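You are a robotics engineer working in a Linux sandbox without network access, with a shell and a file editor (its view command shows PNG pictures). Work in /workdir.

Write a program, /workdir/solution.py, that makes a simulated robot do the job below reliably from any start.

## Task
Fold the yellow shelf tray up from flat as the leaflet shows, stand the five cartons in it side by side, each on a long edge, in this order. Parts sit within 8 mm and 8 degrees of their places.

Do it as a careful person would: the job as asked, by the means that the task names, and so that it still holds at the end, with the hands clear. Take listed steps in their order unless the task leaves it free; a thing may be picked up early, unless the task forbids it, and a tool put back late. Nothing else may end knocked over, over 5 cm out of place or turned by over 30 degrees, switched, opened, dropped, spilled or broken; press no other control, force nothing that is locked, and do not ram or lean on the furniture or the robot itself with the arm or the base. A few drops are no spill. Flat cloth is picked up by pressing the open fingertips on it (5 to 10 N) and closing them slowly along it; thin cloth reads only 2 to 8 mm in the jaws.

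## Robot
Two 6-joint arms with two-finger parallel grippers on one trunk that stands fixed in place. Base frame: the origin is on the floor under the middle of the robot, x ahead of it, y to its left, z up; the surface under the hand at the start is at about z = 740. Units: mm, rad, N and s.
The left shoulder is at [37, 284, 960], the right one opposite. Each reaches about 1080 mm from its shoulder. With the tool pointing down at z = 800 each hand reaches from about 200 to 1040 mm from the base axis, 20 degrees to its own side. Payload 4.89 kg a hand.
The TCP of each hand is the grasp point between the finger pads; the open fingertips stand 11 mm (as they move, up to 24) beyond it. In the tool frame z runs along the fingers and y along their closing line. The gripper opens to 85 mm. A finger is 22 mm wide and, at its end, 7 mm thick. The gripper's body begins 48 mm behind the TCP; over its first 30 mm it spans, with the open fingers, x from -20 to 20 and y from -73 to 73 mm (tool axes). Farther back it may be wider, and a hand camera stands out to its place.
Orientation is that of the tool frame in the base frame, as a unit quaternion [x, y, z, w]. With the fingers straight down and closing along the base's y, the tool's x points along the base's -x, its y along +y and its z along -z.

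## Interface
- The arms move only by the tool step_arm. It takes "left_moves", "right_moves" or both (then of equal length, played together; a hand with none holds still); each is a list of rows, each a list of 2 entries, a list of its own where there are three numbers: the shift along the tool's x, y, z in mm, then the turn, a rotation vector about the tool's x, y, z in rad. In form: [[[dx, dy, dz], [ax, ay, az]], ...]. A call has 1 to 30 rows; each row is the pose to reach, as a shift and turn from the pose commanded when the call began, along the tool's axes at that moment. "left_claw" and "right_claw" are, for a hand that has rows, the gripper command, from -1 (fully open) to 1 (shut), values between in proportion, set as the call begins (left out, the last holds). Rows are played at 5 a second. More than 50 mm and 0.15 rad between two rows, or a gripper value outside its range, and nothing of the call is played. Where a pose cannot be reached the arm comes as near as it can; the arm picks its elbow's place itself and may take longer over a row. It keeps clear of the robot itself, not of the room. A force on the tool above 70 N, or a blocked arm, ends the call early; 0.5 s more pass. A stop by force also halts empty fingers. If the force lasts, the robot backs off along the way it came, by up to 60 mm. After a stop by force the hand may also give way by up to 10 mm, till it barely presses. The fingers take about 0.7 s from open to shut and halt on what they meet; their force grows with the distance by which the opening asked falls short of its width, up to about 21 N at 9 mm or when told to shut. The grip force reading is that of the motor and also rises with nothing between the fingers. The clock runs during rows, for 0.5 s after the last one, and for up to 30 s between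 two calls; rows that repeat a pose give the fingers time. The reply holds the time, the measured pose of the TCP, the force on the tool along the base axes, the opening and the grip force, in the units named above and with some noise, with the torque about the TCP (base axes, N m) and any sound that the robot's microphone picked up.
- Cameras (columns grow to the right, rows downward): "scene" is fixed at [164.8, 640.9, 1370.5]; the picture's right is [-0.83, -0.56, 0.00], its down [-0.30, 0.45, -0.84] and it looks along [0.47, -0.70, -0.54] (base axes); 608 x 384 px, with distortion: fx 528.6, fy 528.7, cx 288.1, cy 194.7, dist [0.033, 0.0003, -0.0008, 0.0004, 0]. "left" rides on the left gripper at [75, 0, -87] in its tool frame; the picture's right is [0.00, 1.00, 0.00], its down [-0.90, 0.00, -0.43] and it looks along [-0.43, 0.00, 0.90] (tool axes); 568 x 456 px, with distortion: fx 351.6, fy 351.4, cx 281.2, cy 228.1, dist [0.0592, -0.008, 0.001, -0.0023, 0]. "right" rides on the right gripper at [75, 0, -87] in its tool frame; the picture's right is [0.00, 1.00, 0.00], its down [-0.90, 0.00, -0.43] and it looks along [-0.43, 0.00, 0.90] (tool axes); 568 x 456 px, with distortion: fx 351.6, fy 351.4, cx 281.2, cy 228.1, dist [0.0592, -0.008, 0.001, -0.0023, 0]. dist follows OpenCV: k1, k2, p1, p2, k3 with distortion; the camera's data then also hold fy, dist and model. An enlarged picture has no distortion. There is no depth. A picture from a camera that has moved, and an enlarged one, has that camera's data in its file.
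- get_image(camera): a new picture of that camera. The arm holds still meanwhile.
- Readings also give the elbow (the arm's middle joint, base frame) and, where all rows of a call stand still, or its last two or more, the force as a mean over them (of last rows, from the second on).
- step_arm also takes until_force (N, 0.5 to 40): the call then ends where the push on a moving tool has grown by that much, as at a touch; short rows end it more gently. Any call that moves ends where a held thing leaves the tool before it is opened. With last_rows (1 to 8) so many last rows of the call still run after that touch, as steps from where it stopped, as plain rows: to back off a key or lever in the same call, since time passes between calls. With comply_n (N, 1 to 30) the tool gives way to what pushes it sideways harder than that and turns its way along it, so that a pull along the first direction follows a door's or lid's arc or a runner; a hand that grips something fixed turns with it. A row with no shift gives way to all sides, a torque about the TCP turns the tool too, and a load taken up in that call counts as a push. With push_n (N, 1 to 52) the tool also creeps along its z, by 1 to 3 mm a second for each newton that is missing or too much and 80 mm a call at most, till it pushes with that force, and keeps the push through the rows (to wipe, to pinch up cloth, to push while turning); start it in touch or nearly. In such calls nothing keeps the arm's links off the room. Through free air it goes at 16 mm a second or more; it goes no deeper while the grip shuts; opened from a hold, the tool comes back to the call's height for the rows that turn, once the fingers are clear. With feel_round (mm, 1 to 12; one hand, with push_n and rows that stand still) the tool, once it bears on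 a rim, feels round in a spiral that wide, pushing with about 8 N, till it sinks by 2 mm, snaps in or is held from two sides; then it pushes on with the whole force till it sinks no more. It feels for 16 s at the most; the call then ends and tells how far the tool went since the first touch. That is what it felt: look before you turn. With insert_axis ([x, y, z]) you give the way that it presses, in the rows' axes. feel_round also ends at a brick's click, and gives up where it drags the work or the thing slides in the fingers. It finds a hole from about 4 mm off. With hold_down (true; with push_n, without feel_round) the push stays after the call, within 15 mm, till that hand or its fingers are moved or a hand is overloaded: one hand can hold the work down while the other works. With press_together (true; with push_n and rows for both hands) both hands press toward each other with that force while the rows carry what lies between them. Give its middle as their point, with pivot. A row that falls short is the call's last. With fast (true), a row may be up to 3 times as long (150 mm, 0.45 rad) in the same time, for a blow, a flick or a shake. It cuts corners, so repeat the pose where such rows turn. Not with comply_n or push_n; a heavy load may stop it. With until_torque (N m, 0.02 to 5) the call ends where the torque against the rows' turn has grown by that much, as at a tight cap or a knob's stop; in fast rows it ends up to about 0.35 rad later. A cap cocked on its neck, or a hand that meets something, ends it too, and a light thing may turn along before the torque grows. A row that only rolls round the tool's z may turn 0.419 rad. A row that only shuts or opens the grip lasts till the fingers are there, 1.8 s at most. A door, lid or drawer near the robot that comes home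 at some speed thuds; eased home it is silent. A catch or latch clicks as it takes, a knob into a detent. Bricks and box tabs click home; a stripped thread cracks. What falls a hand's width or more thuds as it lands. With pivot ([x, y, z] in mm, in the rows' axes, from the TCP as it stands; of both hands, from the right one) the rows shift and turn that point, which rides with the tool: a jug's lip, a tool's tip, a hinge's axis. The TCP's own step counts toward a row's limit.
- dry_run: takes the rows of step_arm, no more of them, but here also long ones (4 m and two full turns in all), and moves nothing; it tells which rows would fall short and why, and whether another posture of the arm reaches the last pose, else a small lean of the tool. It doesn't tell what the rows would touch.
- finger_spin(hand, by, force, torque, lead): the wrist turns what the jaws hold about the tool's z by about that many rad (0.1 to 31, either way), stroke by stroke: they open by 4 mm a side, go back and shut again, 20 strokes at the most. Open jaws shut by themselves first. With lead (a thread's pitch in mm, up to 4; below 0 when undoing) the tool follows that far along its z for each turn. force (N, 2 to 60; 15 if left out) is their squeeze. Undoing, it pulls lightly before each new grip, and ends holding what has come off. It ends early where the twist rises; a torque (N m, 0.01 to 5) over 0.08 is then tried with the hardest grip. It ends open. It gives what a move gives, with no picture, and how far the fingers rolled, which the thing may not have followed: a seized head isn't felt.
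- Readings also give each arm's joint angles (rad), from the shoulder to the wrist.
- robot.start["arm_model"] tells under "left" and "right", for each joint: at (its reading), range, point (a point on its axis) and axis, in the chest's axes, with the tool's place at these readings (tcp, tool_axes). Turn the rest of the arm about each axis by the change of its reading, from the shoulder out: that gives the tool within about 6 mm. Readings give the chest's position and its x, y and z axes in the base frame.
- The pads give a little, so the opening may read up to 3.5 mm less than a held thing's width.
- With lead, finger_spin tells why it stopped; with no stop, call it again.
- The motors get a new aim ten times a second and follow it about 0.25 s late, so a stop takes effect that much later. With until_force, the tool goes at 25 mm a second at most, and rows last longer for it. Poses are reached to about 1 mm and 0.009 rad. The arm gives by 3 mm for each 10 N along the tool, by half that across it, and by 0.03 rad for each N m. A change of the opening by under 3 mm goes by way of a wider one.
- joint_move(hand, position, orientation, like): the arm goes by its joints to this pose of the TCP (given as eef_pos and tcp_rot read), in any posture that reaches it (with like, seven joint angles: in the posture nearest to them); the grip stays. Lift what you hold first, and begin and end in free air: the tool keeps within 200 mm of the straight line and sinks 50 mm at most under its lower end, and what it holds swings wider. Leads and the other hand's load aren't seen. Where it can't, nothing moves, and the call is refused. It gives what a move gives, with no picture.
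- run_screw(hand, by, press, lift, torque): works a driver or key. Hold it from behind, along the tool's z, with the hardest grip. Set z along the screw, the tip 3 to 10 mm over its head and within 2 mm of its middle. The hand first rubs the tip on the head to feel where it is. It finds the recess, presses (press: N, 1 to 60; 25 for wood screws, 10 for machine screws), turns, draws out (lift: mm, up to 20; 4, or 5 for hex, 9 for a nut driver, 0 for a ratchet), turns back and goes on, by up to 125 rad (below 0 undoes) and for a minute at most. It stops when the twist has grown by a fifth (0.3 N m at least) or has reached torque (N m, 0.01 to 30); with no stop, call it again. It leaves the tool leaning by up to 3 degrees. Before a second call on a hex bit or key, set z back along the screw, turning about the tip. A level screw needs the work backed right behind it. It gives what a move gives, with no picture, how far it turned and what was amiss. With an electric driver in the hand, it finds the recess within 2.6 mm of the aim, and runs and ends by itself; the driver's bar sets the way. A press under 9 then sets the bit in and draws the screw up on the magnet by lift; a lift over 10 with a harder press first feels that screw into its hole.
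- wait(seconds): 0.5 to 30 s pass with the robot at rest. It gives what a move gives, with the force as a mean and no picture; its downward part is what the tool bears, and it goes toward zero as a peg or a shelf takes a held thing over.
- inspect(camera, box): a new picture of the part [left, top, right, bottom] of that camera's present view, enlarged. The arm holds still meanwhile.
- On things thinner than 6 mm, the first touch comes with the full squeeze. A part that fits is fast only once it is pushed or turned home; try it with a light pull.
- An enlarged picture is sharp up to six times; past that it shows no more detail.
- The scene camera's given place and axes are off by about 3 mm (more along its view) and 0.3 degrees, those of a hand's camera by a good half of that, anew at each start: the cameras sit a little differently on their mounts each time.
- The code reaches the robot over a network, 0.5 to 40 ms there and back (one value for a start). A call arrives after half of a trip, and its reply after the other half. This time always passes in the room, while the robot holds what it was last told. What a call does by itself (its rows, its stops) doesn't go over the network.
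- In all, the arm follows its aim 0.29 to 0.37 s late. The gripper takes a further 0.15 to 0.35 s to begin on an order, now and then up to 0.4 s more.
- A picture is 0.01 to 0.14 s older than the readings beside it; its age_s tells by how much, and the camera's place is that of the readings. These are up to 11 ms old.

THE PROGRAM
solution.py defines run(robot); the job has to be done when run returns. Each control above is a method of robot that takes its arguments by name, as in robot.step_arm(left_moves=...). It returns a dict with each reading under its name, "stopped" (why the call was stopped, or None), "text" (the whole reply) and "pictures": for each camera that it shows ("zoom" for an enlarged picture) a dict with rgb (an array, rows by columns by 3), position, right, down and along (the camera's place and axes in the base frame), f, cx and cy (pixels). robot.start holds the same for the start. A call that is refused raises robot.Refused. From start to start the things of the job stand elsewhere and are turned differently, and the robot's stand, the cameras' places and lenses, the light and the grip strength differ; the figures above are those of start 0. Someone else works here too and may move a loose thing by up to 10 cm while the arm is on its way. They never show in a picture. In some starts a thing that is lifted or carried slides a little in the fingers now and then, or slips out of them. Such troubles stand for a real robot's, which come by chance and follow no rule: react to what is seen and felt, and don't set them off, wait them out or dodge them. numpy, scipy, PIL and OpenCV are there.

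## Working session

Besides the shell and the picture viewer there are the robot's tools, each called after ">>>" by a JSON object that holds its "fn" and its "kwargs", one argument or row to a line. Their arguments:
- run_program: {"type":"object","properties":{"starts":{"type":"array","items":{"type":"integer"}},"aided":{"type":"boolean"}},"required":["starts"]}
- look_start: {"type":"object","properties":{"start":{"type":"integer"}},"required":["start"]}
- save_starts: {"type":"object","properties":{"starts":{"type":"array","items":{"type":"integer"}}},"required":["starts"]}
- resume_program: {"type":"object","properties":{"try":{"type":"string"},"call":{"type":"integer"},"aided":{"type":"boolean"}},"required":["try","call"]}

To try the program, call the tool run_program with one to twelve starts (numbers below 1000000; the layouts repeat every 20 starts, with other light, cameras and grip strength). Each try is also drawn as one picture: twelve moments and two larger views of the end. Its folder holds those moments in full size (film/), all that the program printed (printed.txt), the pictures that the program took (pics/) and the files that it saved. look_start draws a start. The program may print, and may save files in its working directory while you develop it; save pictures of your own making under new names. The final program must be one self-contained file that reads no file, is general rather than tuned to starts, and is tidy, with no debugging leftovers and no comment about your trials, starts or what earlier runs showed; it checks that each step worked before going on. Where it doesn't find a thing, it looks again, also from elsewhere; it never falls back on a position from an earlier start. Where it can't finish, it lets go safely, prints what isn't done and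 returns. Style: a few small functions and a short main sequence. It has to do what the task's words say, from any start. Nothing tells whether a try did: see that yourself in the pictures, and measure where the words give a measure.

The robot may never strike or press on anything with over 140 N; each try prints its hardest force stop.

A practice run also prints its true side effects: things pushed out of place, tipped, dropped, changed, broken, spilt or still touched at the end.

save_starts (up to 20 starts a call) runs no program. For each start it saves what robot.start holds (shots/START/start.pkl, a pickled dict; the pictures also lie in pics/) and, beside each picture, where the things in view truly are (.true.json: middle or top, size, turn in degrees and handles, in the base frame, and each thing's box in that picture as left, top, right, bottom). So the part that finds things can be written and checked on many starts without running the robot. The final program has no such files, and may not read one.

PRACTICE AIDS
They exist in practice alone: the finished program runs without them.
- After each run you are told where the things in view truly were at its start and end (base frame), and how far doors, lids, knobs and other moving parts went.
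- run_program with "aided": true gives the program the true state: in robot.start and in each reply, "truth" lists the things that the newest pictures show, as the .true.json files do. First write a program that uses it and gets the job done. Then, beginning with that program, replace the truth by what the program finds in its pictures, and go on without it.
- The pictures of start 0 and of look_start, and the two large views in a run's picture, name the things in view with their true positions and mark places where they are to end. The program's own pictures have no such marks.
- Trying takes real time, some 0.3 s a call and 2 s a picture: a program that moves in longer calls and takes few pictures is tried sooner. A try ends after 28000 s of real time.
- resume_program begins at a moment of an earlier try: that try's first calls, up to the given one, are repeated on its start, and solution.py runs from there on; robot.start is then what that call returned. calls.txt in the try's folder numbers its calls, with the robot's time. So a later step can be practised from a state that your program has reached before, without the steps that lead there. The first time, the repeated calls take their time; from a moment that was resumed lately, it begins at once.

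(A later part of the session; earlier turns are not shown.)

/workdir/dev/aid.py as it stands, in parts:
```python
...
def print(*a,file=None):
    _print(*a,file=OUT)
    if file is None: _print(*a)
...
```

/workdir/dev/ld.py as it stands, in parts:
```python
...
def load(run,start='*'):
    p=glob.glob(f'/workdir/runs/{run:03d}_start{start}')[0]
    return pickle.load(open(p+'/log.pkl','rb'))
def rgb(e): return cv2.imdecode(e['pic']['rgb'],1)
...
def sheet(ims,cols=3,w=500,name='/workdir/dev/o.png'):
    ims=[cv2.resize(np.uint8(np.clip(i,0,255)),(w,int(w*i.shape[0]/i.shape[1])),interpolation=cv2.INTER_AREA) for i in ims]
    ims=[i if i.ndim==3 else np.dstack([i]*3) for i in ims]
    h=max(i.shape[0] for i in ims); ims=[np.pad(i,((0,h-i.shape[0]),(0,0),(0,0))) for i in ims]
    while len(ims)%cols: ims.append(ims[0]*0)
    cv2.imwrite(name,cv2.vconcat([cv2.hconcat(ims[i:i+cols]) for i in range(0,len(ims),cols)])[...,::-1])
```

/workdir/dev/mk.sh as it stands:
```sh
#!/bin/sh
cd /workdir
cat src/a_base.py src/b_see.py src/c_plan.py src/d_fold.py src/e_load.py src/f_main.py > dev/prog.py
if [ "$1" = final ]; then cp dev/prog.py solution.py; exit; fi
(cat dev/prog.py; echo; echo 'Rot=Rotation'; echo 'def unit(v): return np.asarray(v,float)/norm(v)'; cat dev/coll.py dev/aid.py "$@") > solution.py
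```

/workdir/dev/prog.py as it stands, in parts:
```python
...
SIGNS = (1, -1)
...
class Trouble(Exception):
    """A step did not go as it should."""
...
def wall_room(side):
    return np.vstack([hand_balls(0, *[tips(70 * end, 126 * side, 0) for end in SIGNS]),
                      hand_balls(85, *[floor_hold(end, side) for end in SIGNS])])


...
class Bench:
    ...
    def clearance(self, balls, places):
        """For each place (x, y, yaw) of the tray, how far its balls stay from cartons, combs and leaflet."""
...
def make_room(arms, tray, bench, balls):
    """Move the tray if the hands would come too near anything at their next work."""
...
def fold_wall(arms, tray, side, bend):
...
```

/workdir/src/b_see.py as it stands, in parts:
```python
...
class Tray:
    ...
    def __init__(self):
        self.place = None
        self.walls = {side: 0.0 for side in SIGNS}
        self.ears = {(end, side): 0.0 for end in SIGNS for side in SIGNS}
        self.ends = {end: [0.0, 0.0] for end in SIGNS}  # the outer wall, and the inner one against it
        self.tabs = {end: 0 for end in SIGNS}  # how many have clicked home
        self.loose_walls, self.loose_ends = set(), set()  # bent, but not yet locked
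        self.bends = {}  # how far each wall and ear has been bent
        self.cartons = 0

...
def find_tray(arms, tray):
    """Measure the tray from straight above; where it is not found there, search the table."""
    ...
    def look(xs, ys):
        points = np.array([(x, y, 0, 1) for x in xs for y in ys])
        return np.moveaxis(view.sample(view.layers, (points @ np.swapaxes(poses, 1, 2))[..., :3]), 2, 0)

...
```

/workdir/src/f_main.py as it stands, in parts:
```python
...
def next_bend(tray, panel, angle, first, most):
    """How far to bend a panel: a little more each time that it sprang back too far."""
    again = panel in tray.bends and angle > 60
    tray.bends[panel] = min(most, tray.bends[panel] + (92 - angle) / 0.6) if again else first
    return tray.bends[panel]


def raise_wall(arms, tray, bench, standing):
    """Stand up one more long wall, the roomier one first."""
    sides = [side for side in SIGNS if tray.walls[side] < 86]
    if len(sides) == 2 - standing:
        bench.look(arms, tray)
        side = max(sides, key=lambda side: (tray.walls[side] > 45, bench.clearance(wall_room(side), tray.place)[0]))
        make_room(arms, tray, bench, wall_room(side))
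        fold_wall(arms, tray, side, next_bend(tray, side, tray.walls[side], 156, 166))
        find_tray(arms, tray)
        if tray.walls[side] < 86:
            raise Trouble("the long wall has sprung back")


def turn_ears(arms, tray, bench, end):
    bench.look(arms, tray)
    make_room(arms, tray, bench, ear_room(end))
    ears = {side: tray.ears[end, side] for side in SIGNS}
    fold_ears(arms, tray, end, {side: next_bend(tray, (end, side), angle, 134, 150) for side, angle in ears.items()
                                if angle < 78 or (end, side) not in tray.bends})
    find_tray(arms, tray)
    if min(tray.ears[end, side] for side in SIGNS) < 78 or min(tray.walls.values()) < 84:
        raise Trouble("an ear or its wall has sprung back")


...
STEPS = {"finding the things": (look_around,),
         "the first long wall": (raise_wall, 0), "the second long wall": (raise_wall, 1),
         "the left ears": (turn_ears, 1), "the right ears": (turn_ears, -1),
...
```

View /workdir/runs/045_start54/film.png

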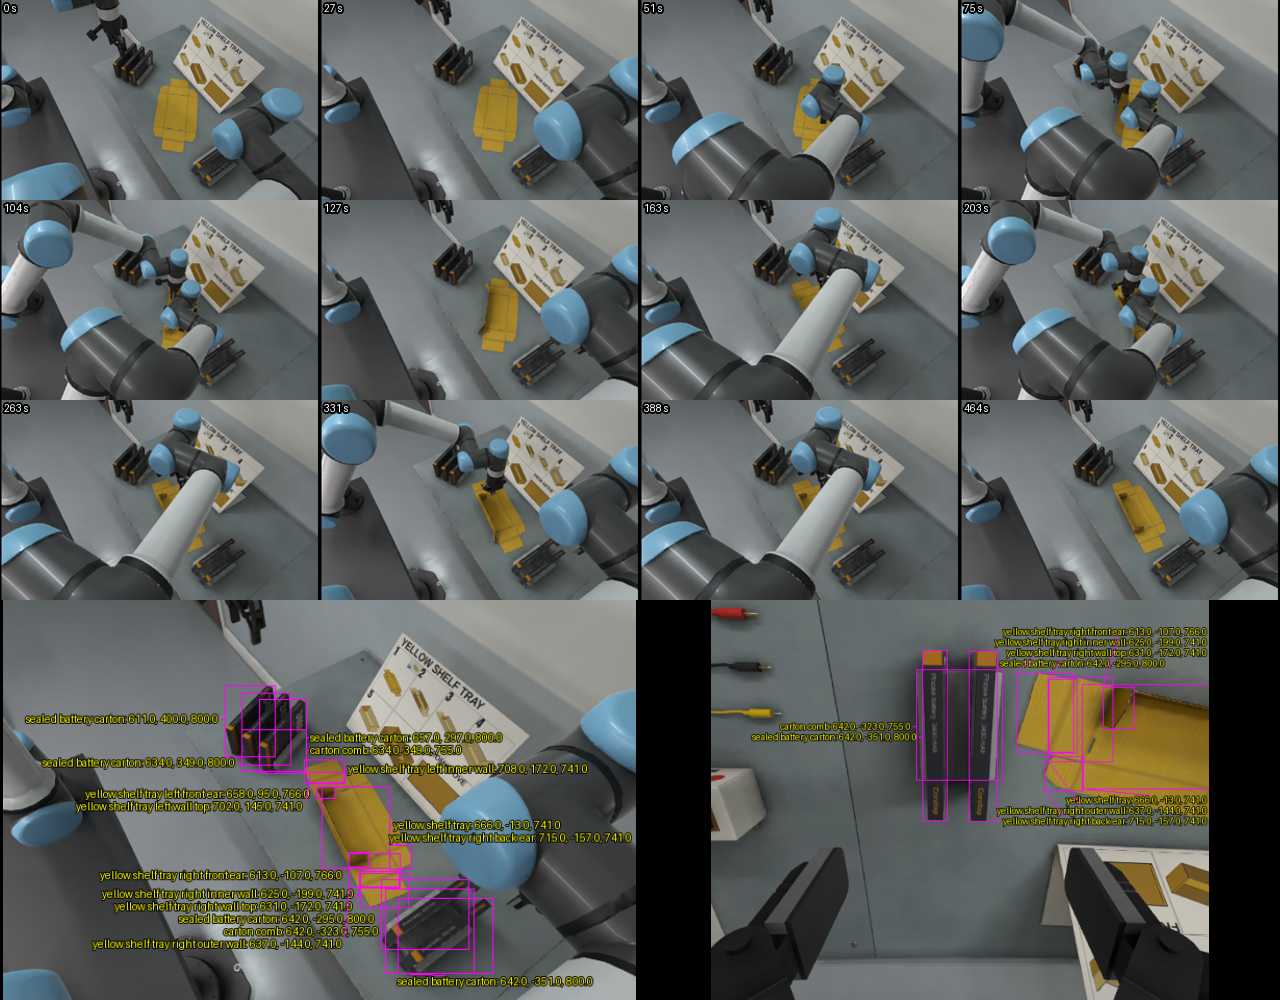

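```bash
cd /workdir; for s in 52 53 55; do echo == $s; grep -v "tray \[" runs/045_start$s/dev.txt | cut -c1-150; done; grep "stand_carton" runs/045_start55/trace.txt | cut -c1-150 | tail -32
```

```text
== 52
CLOSE hand/arm 11 37 ['fold_wall', 'raise_wall', 'persist', 'run']
STOP stopped in row 11 (left hand): the force on the tool changed by as much as was asked; the  ['square_walls', 'fold_ears']
STOP stopped in row 11 (left hand): the force on the tool changed by as much as was asked; the  ['square_walls', 'fold_ears']
STOP stopped in row 11 (right hand): the force on the tool changed by as much as was asked; the ['square_walls', 'fold_ears']
  held [ 0.2 -0.5] slid [ 1.6  0.7 -0.2] pitch 0.0 0.98 true-est [ 0.5 -0.2 -0.5] tilt 1 vs 0.1
697 sight 0 moved [-0.5 -0.2  0.2] err [-1.1  0.2 -0.2]
  held [ 0.2 -0.5] slid [ 1.4  0.6 -0.1] pitch 0.1 0.98 true-est [ 1.   0.  -0.1] tilt 1 vs 0.2
  held [ 0.2 -0.5] slid [ 1.6  0.9 -0.2] pitch 0.1 0.98 true-est [ 0.6 -0.1 -0.2] tilt 1 vs 0.2
  held [ 0.6 -0.3] slid [1.5 0.7 0.2] pitch -0.2 0.98 true-est [1.4 0.2 1.4] tilt 1 vs 0.4
754 sight 1 moved [-0.8 -2.5  0. ] err [-1.1  0.2 -0.3]
  held [ 0.6 -0.3] slid [ 1.8  0.3 -0.1] pitch -0.1 0.98 true-est [0.9 0.4 0.7] tilt 7 vs 7.2
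  held [ 0.6 -0.3] slid [ 1.6  0.3 -0.1] pitch -0.2 0.98 true-est [ 0.9 -0.2  1.6] tilt 7 vs 7.0
  held [ 0.6 -0.6] slid [1.9 0.8 0.3] pitch -0.1 0.98 true-est [ 1.1  0.3 -1.2] tilt 0 vs 0.4
810 sight 2 moved [-0.5 -2.5 -0.3] err [-1.1  0.7 -0.4]
  held [ 0.6 -0.6] slid [2.  0.7 0.4] pitch -0.1 0.98 true-est [-0.1  0.5 -0.8] tilt 6 vs 7.0
  held [ 0.6 -0.6] slid [1.8 0.7 0.1] pitch -0.1 0.98 true-est [ 0.8  0.4 -1.2] tilt 6 vs 7.0
  held [ 0.3 -1.6] slid [0.7 1.3 0. ] pitch -0.1 0.98 true-est [-0.7  1.2 -1.2] tilt 1 vs 0.3
863 sight 3 moved [ 1.8 -0.5 -0.3] err [1.6 2.2 0.3]
  held [ 0.3 -1.6] slid [ 0.8  1.3 -0. ] pitch -0.1 0.97 true-est [-1.   1.  -0.5] tilt 6 vs 7.0
  held [ 0.3 -1.6] slid [0.6 1.6 0.2] pitch -0.1 0.97 true-est [-1.   0.6 -1. ] tilt 6 vs 7.0
  held [-0.1 -2. ] slid [0.7 1.5 0. ] pitch -0.1 0.98 true-est [-1.2  0.6  1.2] tilt 1 vs 0.4
913 sight 4 moved [ 2.  -1.  -0.7] err [ 0.6  2.2 -0.1]
  held [-0.1 -2. ] slid [ 0.8  1.6 -0.1] pitch -0.0 0.98 true-est [-0.9  0.8  1.6] tilt 0 vs 0.3
  held [-0.1 -2. ] slid [1.  1.6 0.2] pitch -0.1 0.98 true-est [-1.4  0.4  1.4] tilt 1 vs 0.3
The tray is folded and holds the five cartons.
== 53
CLOSE hand/arm 10 48 ['fold_wall', 'raise_wall', 'persist', 'run']
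STOP stopped in row 11 (left hand): the force on the tool changed by as much as was asked; the  ['square_walls', 'fold_ears']
STOP stopped in row 11 (right hand): the force on the tool changed by as much as was asked; the ['square_walls', 'fold_ears']
  held [-1.   0.1] slid [-0.4  0.9 -0.3] pitch -0.3 0.99 true-est [-3.5 -1.1 -0. ] tilt 0 vs 0.3
706 sight 0 moved [ 4.   2.8 -0.2] err [ 0.3  4.4 -0.2]
  held [-1.   0.1] slid [-0.5  1.1 -0. ] pitch -0.2 0.99 true-est [-3.8 -0.7  0.4] tilt 0 vs 0.3
  held [-1.   0.1] slid [-0.3  0.6 -0.2] pitch -0.2 0.99 true-est [-3.7 -0.5 -0.1] tilt 1 vs 0.2
  held [0.4 0.2] slid [-0.5  0.7 -0. ] pitch -0.1 0.99 true-est [-2.7 -0.8  0.9] tilt 0 vs 0.2
757 sight 1 moved [ 6.2  3.5 -0.2] err [ 0.   4.4 -0.3]
  held [0.4 0.2] slid [-0.5  0.6 -0.3] pitch -0.1 0.98 true-est [-2.8 -0.8  0.8] tilt 7 vs 7.0
  held [0.4 0.2] slid [-0.5  0.6  0.3] pitch -0.0 0.98 true-est [-2.8 -0.8  0.8] tilt 7 vs 7.1
  held [ 0.4 -0.3] slid [-0.7  0.7 -0.3] pitch -0.2 0.98 true-est [-3.2 -0.4  0.1] tilt 0 vs 0.3
808 sight 2 moved [ 5.8  3.  -0.6] err [-0.2  4.6  0.5]
  held [ 0.4 -0.3] slid [-0.7  0.7 -0. ] pitch -0.0 0.98 true-est [-3.7  0.2 -0.5] tilt 7 vs 6.7
  held [ 0.4 -0.3] slid [-1.   0.8 -0.1] pitch -0.0 0.98 true-est [-3.1  0.2 -0.4] tilt 7 vs 6.9
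  held [0.9 0.2] slid [-0.9  0.1  0.1] pitch -0.2 0.97 true-est [-0.4  0.2  0.4] tilt 0 vs 0.1
859 sight 3 moved [ 4.  -0.2 -0. ] err [-0.2  2.1  0.3]
  held [0.9 0.2] slid [-1.   0.2  0.1] pitch -0.1 0.97 true-est [ 0.  -0.4 -0.4] tilt 7 vs 6.9
  held [0.9 0.2] slid [-1.   0.2  0. ] pitch -0.0 0.97 true-est [ 0.4 -0.3 -0.3] tilt 7 vs 6.9
  held [1.1 0.1] slid [-1.1  0.  -0.3] pitch 0.1 0.97 true-est [-0.3 -0.6  0.7] tilt 0 vs 0.2
912 sight 4 moved [ 3.5 -0.5 -0.4] err [-1.2  1.6 -0.1]
  held [1.1 0.1] slid [-1.1 -0.1 -0.4] pitch 0.1 0.97 true-est [-0.2 -0.5  1. ] tilt 1 vs 0.5
  held [1.1 0.1] slid [-0.8 -0.1 -0.3] pitch -0.1 0.98 true-est [ 0.1 -0.6  1.2] tilt 0 vs 0.3
The tray is folded and holds the five cartons.
== 55
CLOSE hand/arm 8 47 ['fold_wall', 'raise_wall', 'persist', 'run']
STOP stopped in row 12 (right hand): the force on the tool changed by as much as was asked; the ['carry_tray', 'make_room']
STOP stopped in row 11 (left hand): the force on the tool changed by as much as was asked; the  ['square_walls', 'fold_ears']
STOP stopped in row 11 (right hand): the force on the tool changed by as much as was asked; the ['square_walls', 'fold_ears']
  held [-1.   1.3] slid [-0.9 -0.5 -0. ] pitch -0.1 0.99 true-est [-3.1 -0.7 -0.4] tilt 0 vs 0.1
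713 sight 0 moved [1.  6.2 0. ] err [ 0.3  3.6 -0.3]
  held [-1.   1.3] slid [-1.  -0.5 -0.2] pitch -0.0 0.99 true-est [-3.1 -1.4 -0.3] tilt 1 vs 0.3
  held [-1.   1.3] slid [-1.2 -0.8 -0.2] pitch -0.0 0.99 true-est [-2.6 -1.3 -0.8] tilt 1 vs 0.4
  held [1.  0.8] slid [-1.6 -0.3  0.4] pitch -0.0 0.98 true-est [-3.7 -0.8  0.4] tilt 0 vs 0.2
773 sight 1 moved [ 3.8  5.8 -1. ] err [ 0.1  4.4 -0.5]
  held [1.  0.8] slid [-1.5 -0.4  0.4] pitch 0.1 0.99 true-est [-3.2 -0.2  0.5] tilt 7 vs 7.0
  held [1.  0.8] slid [-1.1 -0.5  0.4] pitch -0.0 0.99 true-est [-3.6 -0.6  0.3] tilt 7 vs 7.0
  held [-0.3  0.8] slid [-1.  -0.6  0.1] pitch 0.1 0.98 true-est [-3.5 -0.4 -0.9] tilt 0 vs 0.4
832 sight 2 moved [2.5 4.5 0.4] err [0.3 3.4 0.5]
  held [-0.3  0.8] slid [-1.1 -0.7  0.3] pitch -0.0 0.98 true-est [-2.6  0.5 -0.7] tilt 6 vs 7.0
  held [-0.3  0.8] slid [-1.3 -0.8  0.3] pitch -0.1 0.98 true-est [-2.6 -0.1 -0.9] tilt 6 vs 7.0
  held [0.4 1.1] slid [-1.7  0.   0.2] pitch 0.1 0.97 true-est [ 1.1 -1.   1.7] tilt 0 vs 0.1
891 sight 3 moved [ 1.5  1.2 -0.1] err [-0.2  0.1 -0.4]
  held [0.4 1.1] slid [-1.8 -0.2  0.1] pitch 0.2 0.97 true-est [ 0.6 -1.7  0.7] tilt 7 vs 6.9
  held [0.4 1.1] slid [-2.2 -0.2  0. ] pitch 0.2 0.97 true-est [ 1.2 -1.7  1.1] tilt 7 vs 6.9
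  held [0.6 1.5] slid [-1.5 -0.7  0.3] pitch -0.0 0.97 true-est [ 0.1 -1.1  1.3] tilt 1 vs 0.1
941 sight 4 moved [1.5 0.  0.6] err [-0.2 -0.4  0.4]
  held [0.6 1.5] slid [-1.8 -0.3  0.1] pitch 0.1 0.97 true-est [ 0.1 -1.1  0.7] tilt 0 vs 0.1
  held [0.6 1.5] slid [-2.  -0.5  0.6] pitch 0.1 0.97 true-est [ 0.2 -1.   0.5] tilt 0 vs 0.3
The tray is folded and holds the five cartons.
734 left stand_carton/load_carton/persist/run p=[561.1 -71.6 167. ] f=[-0.5, 0.8, -0.7] w=24.4 c=4 g=0.0 ow=85.1
769 left travel/sight/sight/stand_carton p=[540.7 310.5 247.5] f=[0.3, 0.1, -1.4] w=20.7 c=4 g=36.9 ow=85.1
772 left travel/sight/sight/stand_carton p=[391.1 -53.9 248.7] f=[0.6, 0.4, -0.6] w=20.7 c=4 g=36.8 ow=85.1
777 left stand_carton/load_carton/persist/run p=[520.1 -74.4 181.5] f=[-0.4, -0.1, -1.2] w=20.7 c=4 g=36.1 ow=85.1
784 left stand_carton/load_carton/persist/run p=[520.6 -74.5 116.3] f=[0.4, 0.3, -1.2] w=20.7 c=4 g=36.8 ow=85.1
788 left stand_carton/load_carton/persist p=[534.6 -74.3 116.6] f=[0.2, 0.0, -0.4] w=20.7 c=4 g=37.1 ow=85.1
789 left stand_carton/load_carton/persist p=[533.1 -73.9 116.4] f=[0.3, -0.3, -1.4] w=20.7 c=4 g=36.7 ow=85.1
791 left stand_carton/load_carton/persist p=[533.  -74.  116.5] f=[-0.2, 0.7, -0.5] w=25.5 c=4 g=0.0 ow=85.1
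793 left stand_carton/load_carton/persist/run p=[526.3 -73.8 165.8] f=[-0.1, 0.2, -0.5] w=25.5 c=4 g=0.0 ow=85.1
828 left travel/sight/sight/stand_carton p=[560.6 364.  247.6] f=[-0.1, 0.2, -1.1] w=20.3 c=4 g=36.7 ow=85.1
831 left travel/sight/sight/stand_carton p=[399.2 -49.5 246.3] f=[-0.3, 0.4, -0.4] w=20.3 c=4 g=36.8 ow=85.1
836 left stand_carton/load_carton/persist/run p=[503.4 -73.9 181.6] f=[-0.6, 0.1, -1.1] w=20.3 c=4 g=36.7 ow=85.1
843 left stand_carton/load_carton/persist/run p=[503.7 -73.9 116.7] f=[-1.4, 1.0, -0.3] w=20.3 c=4 g=37.0 ow=85.1
847 left stand_carton/load_carton/persist p=[517.7 -73.5 116.2] f=[-1.1, -0.4, -0.2] w=20.3 c=4 g=36.8 ow=85.1
848 left stand_carton/load_carton/persist p=[516.4 -73.1 116.3] f=[-1.0, 0.2, 0.0] w=20.3 c=4 g=37.1 ow=85.1
850 left stand_carton/load_carton/persist p=[516.4 -73.1 116.3] f=[-0.3, 0.8, 0.5] w=24.5 c=4 g=0.0 ow=85.1
853 left stand_carton/load_carton/persist/run p=[510.5 -73.1 165.8] f=[-0.2, -0.5, 0.7] w=24.5 c=4 g=0.2 ow=85.1
886 right travel/sight/sight/stand_carton p=[ 595.4 -297.7  247. ] f=[-0.1, -0.5, -0.8] w=20.7 c=4 g=36.8 ow=85.2
890 right travel/sight/sight/stand_carton p=[404.9 -54.8 249.9] f=[0.0, 1.3, -0.8] w=20.7 c=4 g=36.8 ow=85.2
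896 right stand_carton/load_carton/persist/run p=[487.3 -80.2 181.2] f=[0.5, 0.0, -0.9] w=20.7 c=4 g=37.0 ow=85.2
902 right stand_carton/load_carton/persist/run p=[488.  -77.6 117.3] f=[-0.2, 0.9, -1.0] w=20.7 c=4 g=37.1 ow=85.2
907 right stand_carton/load_carton/persist p=[501.2 -77.  117.1] f=[-0.5, -0.8, -0.8] w=20.7 c=4 g=37.0 ow=85.2
907 right stand_carton/load_carton/persist p=[501.  -77.5 117.2] f=[-0.5, -0.7, -0.6] w=20.7 c=4 g=36.7 ow=85.2
910 right stand_carton/load_carton/persist p=[500.8 -77.5 117.1] f=[-1.1, 0.1, -0.1] w=24.4 c=4 g=0.0 ow=85.2
912 right stand_carton/load_carton/persist/run p=[494.4 -77.7 166.8] f=[0.3, 0.3, -0.1] w=24.4 c=4 g=0.0 ow=85.2
936 right travel/sight/sight/stand_carton p=[ 630.1 -341.9  247.7] f=[-0.2, 0.4, -0.8] w=20.8 c=4 g=37.0 ow=85.2
940 right travel/sight/sight/stand_carton p=[408.6 -53.2 248.8] f=[0.0, -1.0, -0.4] w=20.8 c=4 g=36.8 ow=85.2
946 right stand_carton/load_carton/persist/run p=[484.8 -78.9 179.7] f=[-0.1, -0.4, -1.2] w=20.8 c=4 g=37.1 ow=85.2
951 right stand_carton/load_carton/persist/run p=[497.2 -78.7 174.8] f=[-2.6, -0.1, -0.8] w=20.8 c=4 g=36.6 ow=85.2
953 right stand_carton/load_carton/persist/run p=[498.  -78.9 137.6] f=[-1.8, -0.1, 0.5] w=20.8 c=4 g=36.8 ow=85.2
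958 right stand_carton/load_carton/persist p=[498.1 -79.  137.5] f=[-0.1, 0.4, 0.2] w=25.5 c=4 g=0.1 ow=85.2
960 right stand_carton/load_carton/persist/run p=[498.6 -78.8 188.1] f=[0.1, 0.2, -0.3] w=25.5 c=4 g=0.0 ow=85.2
```

```bash
cd /workdir; python - <<'E'
p='src/f_main.py'; s=open(p).read()
old=s[s.index('def raise_wall'):s.index('def turn_ears')]
new='''def raise_wall(arms, tray, bench):
    """Stand up one more long wall, the roomier one first."""
    bench.look(arms, tray)
    side = max(tray.walls_to_do,
               key=lambda side: (side in tray.loose_walls, bench.clearance(wall_room(side), tray.place)[0]))
    if tray.walls[side] < 86:
        make_room(arms, tray, bench, wall_room(side))
        fold_wall(arms, tray, side, next_bend(tray, side, tray.walls[side], 156, 166))
        find_tray(arms, tray)
    if tray.walls[side] < 86:
        raise Trouble("the long wall has sprung back")
    tray.walls_to_do.remove(side)


'''
s=s.replace(old,new).replace('(raise_wall, 0)','(raise_wall,)').replace('(raise_wall, 1)','(raise_wall,)')
open(p,'w').write(s)
p='src/b_see.py'; s=open(p).read()
s=s.replace('''        self.loose_walls, self.loose_ends = set(), set()  # bent, but not yet locked
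''','''        self.walls_to_do = list(SIGNS)
        self.loose_walls, self.loose_ends = set(), set()  # bent, but not yet locked
''')
open(p,'w').write(s)
E
grep -n "raise_wall" dev/dry.py; dev/mk.sh
```

```text
25:        while f and f.f_code.co_name not in('raise_wall','turn_ears','close_end','one'): names.append(f.f_code.co_name); f=f.f_back
```

>>> {"fn": "run_program", "kwargs": {
  "starts": [54,56,57,58,59],
  "aided": true
}}

```text
start 54: the program ran to its end; ended at 993 s after 489 calls; force stops 0; side effects: none; picture: runs/046_start54/film.png
truly, at the start (base frame, mm): yellow shelf tray middle [674.0, -12.0, 741.0], turned -133.0 degrees; sealed battery carton middle [611.0, 400.0, 800.0], turned 24.0 degrees; sealed battery carton middle [634.0, 349.0, 800.0], turned 24.0 degrees; sealed battery carton middle [657.0, 297.0, 800.0], turned 24.0 degrees; sealed battery carton middle [642.0, -295.0, 800.0], turned -1.0 degrees; sealed battery carton middle [642.0, -351.0, 800.0], turned -1.0 degrees; carton comb middle [642.0, -323.0, 755.0], turned -91.0 degrees; yellow shelf tray right back ear middle [644.0, -161.0, 741.0], turned to 0.0 degrees (shut 90.0, open 0.0); yellow shelf tray right inner wall middle [545.0, -152.0, 741.0], turned to -0.0 degrees (shut 90.0, open 0.0); yellow shelf tray right wall top middle [564.0, -131.0, 741.0], turned to -0.0 degrees (shut 90.0, open 0.0); yellow shelf tray right outer wall middle [583.0, -110.0, 741.0], turned to 0.0 degrees (shut 90.0, open 0.0); carton comb middle [634.0, 349.0, 755.0], turned -66.0 degrees; yellow shelf tray back wall middle [734.0, -68.0, 741.0], turned to -0.0 degrees (shut 90.0, open 0.0); yellow shelf tray right front ear middle [528.0, -53.0, 741.0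], turned to 0.0 degrees (shut 90.0, open 0.0); yellow shelf tray left front ear middle [704.0, 136.0, 741.0], turned to -0.0 degrees (shut 90.0, open 0.0); yellow shelf tray front wall middle [615.0, 43.0, 741.0], turned to -0.0 degrees (shut 90.0, open 0.0)
truly, at the end (base frame, mm): sealed battery carton middle [737.0, 50.0, 796.0], turned -91.0 degrees; sealed battery carton middle [757.0, 48.0, 796.0], turned -91.0 degrees; sealed battery carton middle [778.0, 47.0, 796.0], turned -91.0 degrees; sealed battery carton middle [716.0, 48.0, 796.0], turned -91.0 degrees; sealed battery carton middle [695.0, 48.0, 796.0], turned -90.0 degrees; carton comb middle [642.0, -323.0, 755.0], turned -91.0 degrees; carton comb middle [634.0, 349.0, 755.0], turned -66.0 degrees; yellow shelf tray left wall top middle [737.0, 153.0, 793.0], turned to 88.0 degrees (shut 90.0, open 0.0); yellow plug middle [626.0, -602.0, 746.0], turned 179.0 degrees
truly, parts that move: yellow shelf tray right back ear turns from 90 (shut) to 0 (open) degrees: 0 at the start, -50.8 to 149.1 on the way, 89.5 at the end; yellow shelf tray right inner wall turns from 90 (shut) to 0 (open) degrees: -0 at the start, -0 to 105.6 on the way, 92.6 at the end; yellow shelf tray right wall top turns from 90 (shut) to 0 (open) degrees: -0 at the start, -0 to 103.7 on the way, 87.5 at the end; yellow shelf tray right outer wall turns from 90 (shut) to 0 (open) degrees: 0 at the start, -0.1 to 90.5 on the way, 89.5 at the end; yellow shelf tray back wall turns from 90 (shut) to 0 (open) degrees: -0 at the start, -0 to 155.1 on the way, 91 at the end; yellow shelf tray right front ear turns from 90 (shut) to 0 (open) degrees: 0 at the start, -50.7 to 152.3 on the way, 89.5 at the end; yellow shelf tray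 left front ear turns from 90 (shut) to 0 (open) degrees: -0 at the start, -50.7 to 156.5 on the way, 89.5 at the end; yellow shelf tray front wall turns from 90 (shut) to 0 (open) degrees: -0 at the start, -0.1 to 155 on the way, 89.7 at the end
Trouble: the carton slipped out of the right hand.
The tray is folded and holds the five cartons.

start 56: the program ran to its end; ended at 930 s after 458 calls; force stops 0; side effects: none; picture: runs/046_start56/film.png
truly, at the start (base frame, mm): yellow shelf tray middle [572.0, 64.0, 741.0], turned 64.0 degrees; sealed battery carton middle [658.0, 436.0, 800.0], turned 1.0 degrees; sealed battery carton middle [659.0, 380.0, 800.0], turned 1.0 degrees; sealed battery carton middle [661.0, 324.0, 800.0], turned 1.0 degrees; sealed battery carton middle [513.0, -209.0, 800.0], turned 17.0 degrees; sealed battery carton middle [530.0, -263.0, 800.0], turned 17.0 degrees; carton comb middle [659.0, 380.0, 755.0], turned -89.0 degrees; carton comb middle [521.0, -236.0, 755.0], turned -73.0 degrees; yellow shelf tray left inner wall middle [488.0, -106.0, 741.0], turned to -0.0 degrees (shut 90.0, open 0.0); yellow shelf tray left wall top middle [501.0, -81.0, 741.0], turned to -0.0 degrees (shut 90.0, open 0.0); yellow shelf tray left front ear middle [587.0, -87.0, 741.0], turned to -0.0 degrees (shut 90.0, open 0.0); yellow shelf tray left outer wall middle [513.0, -56.0, 741.0], turned to 0.0 degrees (shut 90.0, open 0.0); yellow shelf tray right inner wall middle [656.0, 235.0, 741.0], turned to -0.0 degrees (shut 90.0, open 0.0); yellow shelf tray right wall top middle [644.0, 210.0, 741.0], turned to -0.0 degrees (shut 90.0, open 0.0); yellow shelf tray right back ear middle [558.0, 216.0, 741.0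], turned to 0.0 degrees (shut 90.0, open 0.0); yellow shelf tray left back ear middle [444.0, -17.0, 741.0], turned to 0.0 degrees (shut 90.0, open 0.0)
truly, at the end (base frame, mm): sealed battery carton middle [687.0, -13.0, 796.0], turned -91.0 degrees; sealed battery carton middle [708.0, -13.0, 796.0], turned -91.0 degrees; sealed battery carton middle [728.0, -13.0, 796.0], turned -91.0 degrees; sealed battery carton middle [667.0, -12.0, 796.0], turned -91.0 degrees; sealed battery carton middle [646.0, -12.0, 796.0], turned -90.0 degrees; carton comb middle [521.0, -236.0, 755.0], turned -73.0 degrees; carton comb middle [659.0, 380.0, 755.0], turned -89.0 degrees; yellow shelf tray left wall top middle [684.0, -120.0, 793.0], turned to 89.2 degrees (shut 90.0, open 0.0); yellow shelf tray left outer wall middle [684.0, -122.0, 767.0], turned to 89.5 degrees (shut 90.0, open 0.0); yellow shelf tray back wall middle [630.0, -14.0, 767.0], turned to 89.8 degrees (shut 90.0, open 0.0)
truly, parts that move: yellow shelf tray left inner wall turns from 90 (shut) to 0 (open) degrees: -0 at the start, -0 to 105.1 on the way, 90 at the end; yellow shelf tray left wall top turns from 90 (shut) to 0 (open) degrees: -0 at the start, -0 to 104 on the way, 89.2 at the end; yellow shelf tray left front ear turns from 90 (shut) to 0 (open) degrees: -0 at the start, -56.4 to 151.3 on the way, 89.5 at the end; yellow shelf tray left outer wall turns from 90 (shut) to 0 (open) degrees: 0 at the start, 0 to 90.5 on the way, 89.5 at the end; yellow shelf tray right inner wall turns from 90 (shut) to 0 (open) degrees: -0 at the start, -0 to 95.7 on the way, 90.7 at the end; yellow shelf tray right wall top turns from 90 (shut) to 0 (open) degrees: -0 at the start, -0 to 103.7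 on the way, 89.5 at the end; yellow shelf tray right back ear turns from 90 (shut) to 0 (open) degrees: 0 at the start, -49.6 to 154.1 on the way, 89.5 at the end; yellow shelf tray left back ear turns from 90 (shut) to 0 (open) degrees: 0 at the start, -49.6 to 155.2 on the way, 89.5 at the end
The tray is folded and holds the five cartons.

start 57: the program ran to its end; ended at 943 s after 470 calls; force stops 0; side effects: none; picture: runs/046_start57/film.png
truly, at the start (base frame, mm): yellow shelf tray middle [561.0, -139.0, 741.0], turned 57.0 degrees; sealed battery carton middle [552.0, 326.0, 800.0], turned 17.0 degrees; sealed battery carton middle [568.0, 273.0, 800.0], turned 17.0 degrees; sealed battery carton middle [584.0, 219.0, 800.0], turned 17.0 degrees; sealed battery carton middle [613.0, -361.0, 800.0], turned 25.0 degrees; sealed battery carton middle [636.0, -412.0, 800.0], turned 25.0 degrees; carton comb middle [624.0, -386.0, 755.0], turned -65.0 degrees; carton comb middle [568.0, 273.0, 755.0], turned -73.0 degrees; yellow shelf tray right back ear middle [564.0, 13.0, 741.0], turned to 0.0 degrees (shut 90.0, open 0.0); yellow shelf tray left front ear middle [558.0, -291.0, 741.0], turned to -0.0 degrees (shut 90.0, open 0.0); yellow shelf tray right inner wall middle [664.0, 21.0, 741.0], turned to -0.0 degrees (shut 90.0, open 0.0); yellow shelf tray right wall top middle [649.0, -2.0, 741.0], turned to -0.0 degrees (shut 90.0, open 0.0); yellow shelf tray left inner wall middle [458.0, -299.0, 741.0], turned to -0.0 degrees (shut 90.0, open 0.0); yellow shelf tray left wall top middle [473.0, -275.0, 741.0], turned to -0.0 degrees (shut 90.0, open 0.0); yellow shelf tray right outer wall middle [633.0, -26.0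, 741.0], turned to 0.0 degrees (shut 90.0, open 0.0); yellow shelf tray left outer wall middle [488.0, -251.0, 741.0], turned to 0.0 degrees (shut 90.0, open 0.0)
truly, at the end (base frame, mm): yellow shelf tray middle [481.0, -149.0, 741.0], turned 91.0 degrees; sealed battery carton middle [482.0, -148.0, 796.0], turned -89.0 degrees; sealed battery carton middle [503.0, -147.0, 796.0], turned -89.0 degrees; sealed battery carton middle [523.0, -147.0, 796.0], turned -89.0 degrees; sealed battery carton middle [462.0, -149.0, 796.0], turned -89.0 degrees; sealed battery carton middle [441.0, -148.0, 796.0], turned -89.0 degrees; carton comb middle [624.0, -386.0, 755.0], turned -65.0 degrees; carton comb middle [568.0, 273.0, 755.0], turned -73.0 degrees; yellow shelf tray left wall top middle [483.0, -255.0, 793.0], turned to 88.7 degrees (shut 90.0, open 0.0); yellow shelf tray left outer wall middle [483.0, -257.0, 767.0], turned to 89.5 degrees (shut 90.0, open 0.0); yellow shelf tray front wall middle [536.0, -148.0, 767.0], turned to 90.9 degrees (shut 90.0, open 0.0)
truly, parts that move: yellow shelf tray right back ear turns from 90 (shut) to 0 (open) degrees: 0 at the start, -52.9 to 157.1 on the way, 89.5 at the end; yellow shelf tray left front ear turns from 90 (shut) to 0 (open) degrees: -0 at the start, -51.2 to 154.2 on the way, 89.5 at the end; yellow shelf tray right inner wall turns from 90 (shut) to 0 (open) degrees: -0 at the start, -0 to 107.6 on the way, 91.8 at the end; yellow shelf tray right wall top turns from 90 (shut) to 0 (open) degrees: -0 at the start, -0 to 103.5 on the way, 88.2 at the end; yellow shelf tray left inner wall turns from 90 (shut) to 0 (open) degrees: -0 at the start, -0 to 98.8 on the way, 90.5 at the end; yellow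 shelf tray left wall top turns from 90 (shut) to 0 (open) degrees: -0 at the start, -0 to 103.9 on the way, 88.7 at the end; yellow shelf tray right outer wall turns from 90 (shut) to 0 (open) degrees: 0 at the start, -0.1 to 90.5 on the way, 89.5 at the end; yellow shelf tray left outer wall turns from 90 (shut) to 0 (open) degrees: 0 at the start, 0 to 90.5 on the way, 89.5 at the end
The tray is folded and holds the five cartons.

start 58: the program ran to its end; ended at 937 s after 460 calls; force stops 0; side effects: none; picture: runs/046_start58/film.png
truly, at the start (base frame, mm): yellow shelf tray middle [532.0, -80.0, 741.0], turned -98.0 degrees; sealed battery carton middle [542.0, 323.0, 800.0], turned 25.0 degrees; sealed battery carton middle [565.0, 272.0, 800.0], turned 25.0 degrees; sealed battery carton middle [589.0, 221.0, 800.0], turned 25.0 degrees; sealed battery carton middle [558.0, -383.0, 800.0], turned 11.0 degrees; sealed battery carton middle [568.0, -438.0, 800.0], turned 11.0 degrees; carton comb middle [563.0, -410.0, 755.0], turned -79.0 degrees; yellow shelf tray right inner wall middle [504.0, -269.0, 741.0], turned to -0.0 degrees (shut 90.0, open 0.0); yellow shelf tray right wall top middle [508.0, -241.0, 741.0], turned to -0.0 degrees (shut 90.0, open 0.0); yellow shelf tray right back ear middle [591.0, -220.0, 741.0], turned to 0.0 degrees (shut 90.0, open 0.0); yellow shelf tray right outer wall middle [512.0, -213.0, 741.0], turned to 0.0 degrees (shut 90.0, open 0.0); yellow shelf tray right front ear middle [434.0, -197.0, 741.0], turned to 0.0 degrees (shut 90.0, open 0.0); yellow shelf tray left inner wall middle [560.0, 108.0, 741.0], turned to -0.0 degrees (shut 90.0, open 0.0); yellow shelf tray left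 wall top middle [556.0, 80.0, 741.0], turned to -0.0 degrees (shut 90.0, open 0.0); yellow shelf tray left outer wall middle [552.0, 52.0, 741.0], turned to 0.0 degrees (shut 90.0, open 0.0); yellow shelf tray left front ear middle [472.0, 59.0, 741.0], turned to -0.0 degrees (shut 90.0, open 0.0)
truly, at the end (base frame, mm): yellow shelf tray middle [566.0, -75.0, 741.0], turned -109.0 degrees; sealed battery carton middle [568.0, -76.0, 796.0], turned -109.0 degrees; sealed battery carton middle [587.0, -83.0, 796.0], turned -109.0 degrees; sealed battery carton middle [607.0, -89.0, 796.0], turned -109.0 degrees; sealed battery carton middle [549.0, -67.0, 796.0], turned -109.0 degrees; sealed battery carton middle [529.0, -63.0, 796.0], turned -109.0 degrees; carton comb middle [563.0, -410.0, 755.0], turned -79.0 degrees; carton comb middle [565.0, 272.0, 755.0], turned -65.0 degrees; yellow shelf tray right wall top middle [531.0, -175.0, 793.0], turned to 88.9 degrees (shut 90.0, open 0.0); yellow shelf tray right outer wall middle [530.0, -177.0, 767.0], turned to 89.5 degrees (shut 90.0, open 0.0)
truly, parts that move: yellow shelf tray right inner wall turns from 90 (shut) to 0 (open) degrees: -0 at the start, -0 to 107.2 on the way, 90.3 at the end; yellow shelf tray right wall top turns from 90 (shut) to 0 (open) degrees: -0 at the start, -0 to 103.3 on the way, 88.9 at the end; yellow shelf tray right back ear turns from 90 (shut) to 0 (open) degrees: 0 at the start, -42.8 to 153.7 on the way, 89.5 at the end; yellow shelf tray right outer wall turns from 90 (shut) to 0 (open) degrees: 0 at the start, -0.1 to 90.5 on the way, 89.5 at the end; yellow shelf tray right front ear turns from 90 (shut) to 0 (open) degrees: 0 at the start, -44.5 to 149.6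 on the way, 89.5 at the end; yellow shelf tray left inner wall turns from 90 (shut) to 0 (open) degrees: -0 at the start, -0 to 106 on the way, 92.5 at the end; yellow shelf tray left wall top turns from 90 (shut) to 0 (open) degrees: -0 at the start, -0 to 103.3 on the way, 87.5 at the end; yellow shelf tray left outer wall turns from 90 (shut) to 0 (open) degrees: 0 at the start, -0.1 to 90.5 on the way, 89.5 at the end
Trouble: a move of the left hand ended early (it fell short).
The tray is folded and holds the five cartons.

start 59: the program ran to its end; ended at 454 s after 345 calls; force stops 0; side effects: none; picture: runs/046_start59/film.png
truly, at the start (base frame, mm): yellow shelf tray middle [615.0, -15.0, 741.0], turned 114.0 degrees; sealed battery carton middle [634.0, 376.0, 800.0], turned 35.0 degrees; sealed battery carton middle [666.0, 330.0, 800.0], turned 35.0 degrees; sealed battery carton middle [698.0, 285.0, 800.0], turned 35.0 degrees; sealed battery carton middle [519.0, -304.0, 800.0], turned 13.0 degrees; sealed battery carton middle [531.0, -358.0, 800.0], turned 13.0 degrees; yellow shelf tray left inner wall middle [693.0, -189.0, 741.0], turned to -0.0 degrees (shut 90.0, open 0.0); yellow shelf tray left wall top middle [682.0, -163.0, 741.0], turned to -0.0 degrees (shut 90.0, open 0.0); yellow shelf tray left back ear middle [596.0, -166.0, 741.0], turned to 0.0 degrees (shut 90.0, open 0.0); yellow shelf tray left outer wall middle [670.0, -137.0, 741.0], turned to 0.0 degrees (shut 90.0, open 0.0); yellow shelf tray left front ear middle [740.0, -101.0, 741.0], turned to -0.0 degrees (shut 90.0, open 0.0); carton comb middle [525.0, -331.0, 755.0], turned -77.0 degrees; carton comb middle [666.0, 330.0, 755.0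], turned -55.0 degrees; yellow shelf tray right inner wall middle [536.0, 158.0, 741.0], turned to -0.0 degrees (shut 90.0, open 0.0); yellow shelf tray back wall middle [541.0, -49.0, 741.0], turned to -0.0 degrees (shut 90.0, open 0.0); yellow shelf tray right wall top middle [548.0, 132.0, 741.0], turned to -0.0 degrees (shut 90.0, open 0.0)
truly, at the end (base frame, mm): yellow shelf tray middle [615.0, -15.0, 741.0], turned 114.0 degrees; sealed battery carton middle [634.0, 376.0, 800.0], turned 35.0 degrees; sealed battery carton middle [666.0, 330.0, 800.0], turned 35.0 degrees; sealed battery carton middle [698.0, 285.0, 800.0], turned 35.0 degrees; sealed battery carton middle [519.0, -304.0, 800.0], turned 13.0 degrees; sealed battery carton middle [531.0, -358.0, 800.0], turned 13.0 degrees; carton comb middle [666.0, 330.0, 755.0], turned -55.0 degrees; carton comb middle [525.0, -331.0, 755.0], turned -77.0 degrees; yellow shelf tray left back ear middle [596.0, -166.0, 741.0], turned to 0.0 degrees (shut 90.0, open 0.0); yellow shelf tray right front ear middle [634.0, 135.0, 741.0], turned to 0.0 degrees (shut 90.0, open 0.0); yellow shelf tray right inner wall middle [536.0, 158.0, 741.0], turned to -0.0 degrees (shut 90.0, open 0.0); yellow shelf tray right wall top middle [548.0, 132.0, 741.0], turned to -0.0 degrees (shut 90.0, open 0.0); yellow shelf tray right outer wall middle [559.0, 107.0, 741.0], turned to 0.0 degrees (shut 90.0, open 0.0); yellow shelf tray left inner wall middle [693.0, -189.0, 741.0], turned to -0.0 degrees (shut 90.0, open 0.0)
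truly, parts that move: yellow shelf tray left inner wall turns from 90 (shut) to 0 (open) degrees: -0 at the start, -0 to -0 on the way, -0 at the end; yellow shelf tray left wall top turns from 90 (shut) to 0 (open) degrees: -0 at the start, -0 to -0 on the way, -0 at the end; yellow shelf tray left back ear turns from 90 (shut) to 0 (open) degrees: 0 at the start, 0 to 0 on the way, 0 at the end; yellow shelf tray left outer wall turns from 90 (shut) to 0 (open) degrees: 0 at the start, 0 to 0 on the way, 0 at the end; yellow shelf tray left front ear turns from 90 (shut) to 0 (open) degrees: -0 at the start, -0 to -0 on the way, -0 at the end; yellow shelf tray right inner wall turns from 90 (shut) to 0 (open) degrees: -0 at the start, -0 to -0 on the way, -0 at the end; yellow shelf tray back wall turns from 90 (shut) to 0 (open) degrees: -0 at the start, -0 to -0 on the way, -0 at the end; yellow shelf tray right wall top turns from 90 (shut) to 0 (open) degrees: -0 at the start, -0 to -0 on the way, -0 at the end
Trouble: not all cartons were found.
Trouble: not all cartons were found.
Trouble: not all cartons were found.
Trouble: not all cartons were found.
Trouble: not all cartons were found.
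Trouble: not all cartons were found.
Not done: finding the things, the first long wall, the second long wall, the left ears, the right ears, the first end wall, the second end wall, carton 1, carton 2, carton 3, carton 4, carton 5.
```

```bash
cd /workdir; grep -n -i -B3 -A6 "Trouble" runs/046_start54/dev.txt | cut -c1-220; echo ======; grep -n -i -B3 -A3 "Trouble" runs/046_start58/dev.txt | cut -c1-400; echo =====; cat runs/046_start59/dev.txt | cut -c1-200
cd dev; cat > q.py <<'E'
from ld import *
L=load(46,59)
print([(i,e['label'],e['end']) for i,e in enumerate(L[:12])])
sheet([rgb(e) for e in L[:9]],3,420)
E
python q.py
```

```text
34-  held [2.7 1.1] slid [-0.5 -0.5  0.4] pitch -0.2 0.97 true-est [ 0.3 -0.6 -1.1] tilt 7 vs 6.9
35-893 tray [731.3  48.2  88.9] err [-3.7  0.2 -0. ] walls [90 90] ends [ 90 180  90 180] ears [94, 91, 86, 86] clicks 4 | bw=91 fw=90 lfe=90 liw=92 low=90 lwt=88 rfe=90 riw=93 row=90 rwt=88
36-FAILED MOVE ['nudge', 'pick_carton', 'load_carton', 'persist'] [629.8, -354.3, 896.4] [0.3, -0.1, 0.5] 0.0 goal [ 630.9 -354.6  896. ] ["right joints allow a turn about the tool's z of: [3.142, -2.793]"]
37:Trouble: the carton slipped out of the right hand.
38-923 tray [732.3  47.9  88.8] err [-2.7 -0.1 -0.1] walls [90 90] ends [ 90 180  90 180] ears [94, 91, 86, 86] clicks 4 | bw=91 fw=90 lfe=90 liw=92 low=90 lwt=88 rfe=90 riw=93 row=90 rwt=88
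39-  held [1.5 0.9] slid [-0.7 -0.5 -0.3] pitch -0.0 0.98 true-est [ 0.1 -0.2  3.6] tilt 0 vs 0.3
40-951 sight 4 moved [2.  0.  0.4] err [-0.7 -0.1  0.2]
41-  held [1.5 0.9] slid [-0.6 -0.4  0. ] pitch 0.0 0.98 true-est [ 0.6 -0.5  3.4] tilt 0 vs 0.2
42-  held [1.5 0.9] slid [-0.7 -0.2  0.1] pitch -0.1 0.98 true-est [ 0.8 -0.7  3.2] tilt 0 vs 0.2
43-985 tray [732.8  47.9  89.2] err [-2.2 -0.1 -0. ] walls [90 90] ends [ 90 180  90 180] ears [94, 91, 86, 86] clicks 4 | bw=91 fw=90 lfe=90 liw=92 low=90 lwt=88 rfe=90 riw=93 row=90 rwt=88
======
24-  held [-0.7  0.3] slid [ 1.4 -0.2 -0.3] pitch -0.1 0.98 true-est [-3.4  0.2  2.1] tilt 1 vs 0.2
25-755 sight 2 moved [ 1.5  4.8 -1. ] err [ 0.8  4.2 -1. ]
26-FAILED MOVE ['stand_carton', 'load_carton', 'persist', 'run'] [543.0, -55.3, 943.5] [-4.5, 3.3, 38.6] 24.1 goal [542.4 -53.6 921.4] ["left joints allow a turn about the tool's z of: [1.745, -4.363]"]
27:Trouble: a move of the left hand ended early (it fell short).
28-776 tray [559.8 -74.3  72.1] err [-0.2 -0.3  0.5] walls [90 90] ends [ 90 180  90 180] ears [90, 93, 88, 90] clicks 4 | bw=90 fw=90 lfe=90 liw=93 low=90 lwt=88 rfe=90 riw=90 row=90 rwt=89
29-  held [-0.7  0.3] slid [ 0.2 -0.6 16.2] pitch -1.2 0.96 true-est [-2.9  0.   1.1] tilt 1 vs 1.3
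30-785 sight 2 moved [ 1.5  4.  -0.9] err [ 1.3  3.7 -0.8]
=====
13 tray [613.3 -17.  114.2] err [-1.7 -2.  -0.2] walls [0. 0.] ends [0. 0. 0. 0.] ears [0, 0, 0, 0] clicks 0 | 
Trouble: not all cartons were found.
69 tray [613.3 -17.  114.3] err [-1.7 -2.  -0.1] walls [0. 0.] ends [0. 0. 0. 0.] ears [0, 0, 0, 0] clicks 0 | 
82 tray [612.8 -16.4 114.2] err [-2.2 -1.4 -0.2] walls [0. 0.] ends [0. 0. 0. 0.] ears [0, 0, 0, 0] clicks 0 | 
Trouble: not all cartons were found.
145 tray [613.3 -16.6 114.2] err [-1.7 -1.6 -0.2] walls [0. 0.] ends [0. 0. 0. 0.] ears [0, 0, 0, 0] clicks 0 | 
158 tray [613.  -17.1 114.4] err [-2.  -2.1 -0. ] walls [0. 0.] ends [0. 0. 0. 0.] ears [0, 0, 0, 0] clicks 0 | 
Trouble: not all cartons were found.
221 tray [613.  -16.1 114.2] err [-2.  -1.1 -0.2] walls [0. 0.] ends [0. 0. 0. 0.] ears [0, 0, 0, 0] clicks 0 | 
235 tray [613.3 -17.  114.3] err [-1.7 -2.  -0.1] walls [0. 0.] ends [0. 0. 0. 0.] ears [0, 0, 0, 0] clicks 0 | 
Trouble: not all cartons were found.
302 tray [613.3 -17.  114.3] err [-1.7 -2.  -0.1] walls [0. 0.] ends [0. 0. 0. 0.] ears [0, 0, 0, 0] clicks 0 | 
315 tray [613.2 -16.7 114.4] err [-1.8 -1.7 -0. ] walls [0. 0.] ends [0. 0. 0. 0.] ears [0, 0, 0, 0] clicks 0 | 
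Trouble: not all cartons were found.
378 tray [612.7 -17.2 114.3] err [-2.3 -2.2 -0.1] walls [0. 0.] ends [0. 0. 0. 0.] ears [0, 0, 0, 0] clicks 0 | 
392 tray [613.2 -17.1 114.3] err [-1.8 -2.1 -0.1] walls [0. 0.] ends [0. 0. 0. 0.] ears [0, 0, 0, 0] clicks 0 | 
Trouble: not all cartons were found.
Not done: finding the things, the first long wall, the second long wall, the left ears, the right ears, the first end wall, the second end wall, carton 1, carton 2, carton 3, carton 4, carton 5.
[(0, 'survey', 1), (1, 'survey', -1), (2, 'find_tray', -1), (3, 'find_cartons', 1), (4, 'find_cartons', -1), (5, 'find_cartons', 1), (6, 'find_cartons', -1), (7, 'find_cartons', 1), (8, 'find_cartons', -1), (9, 'find_cartons', 1), (10, 'find_cartons', -1), (11, 'find_cartons', 1)]
```

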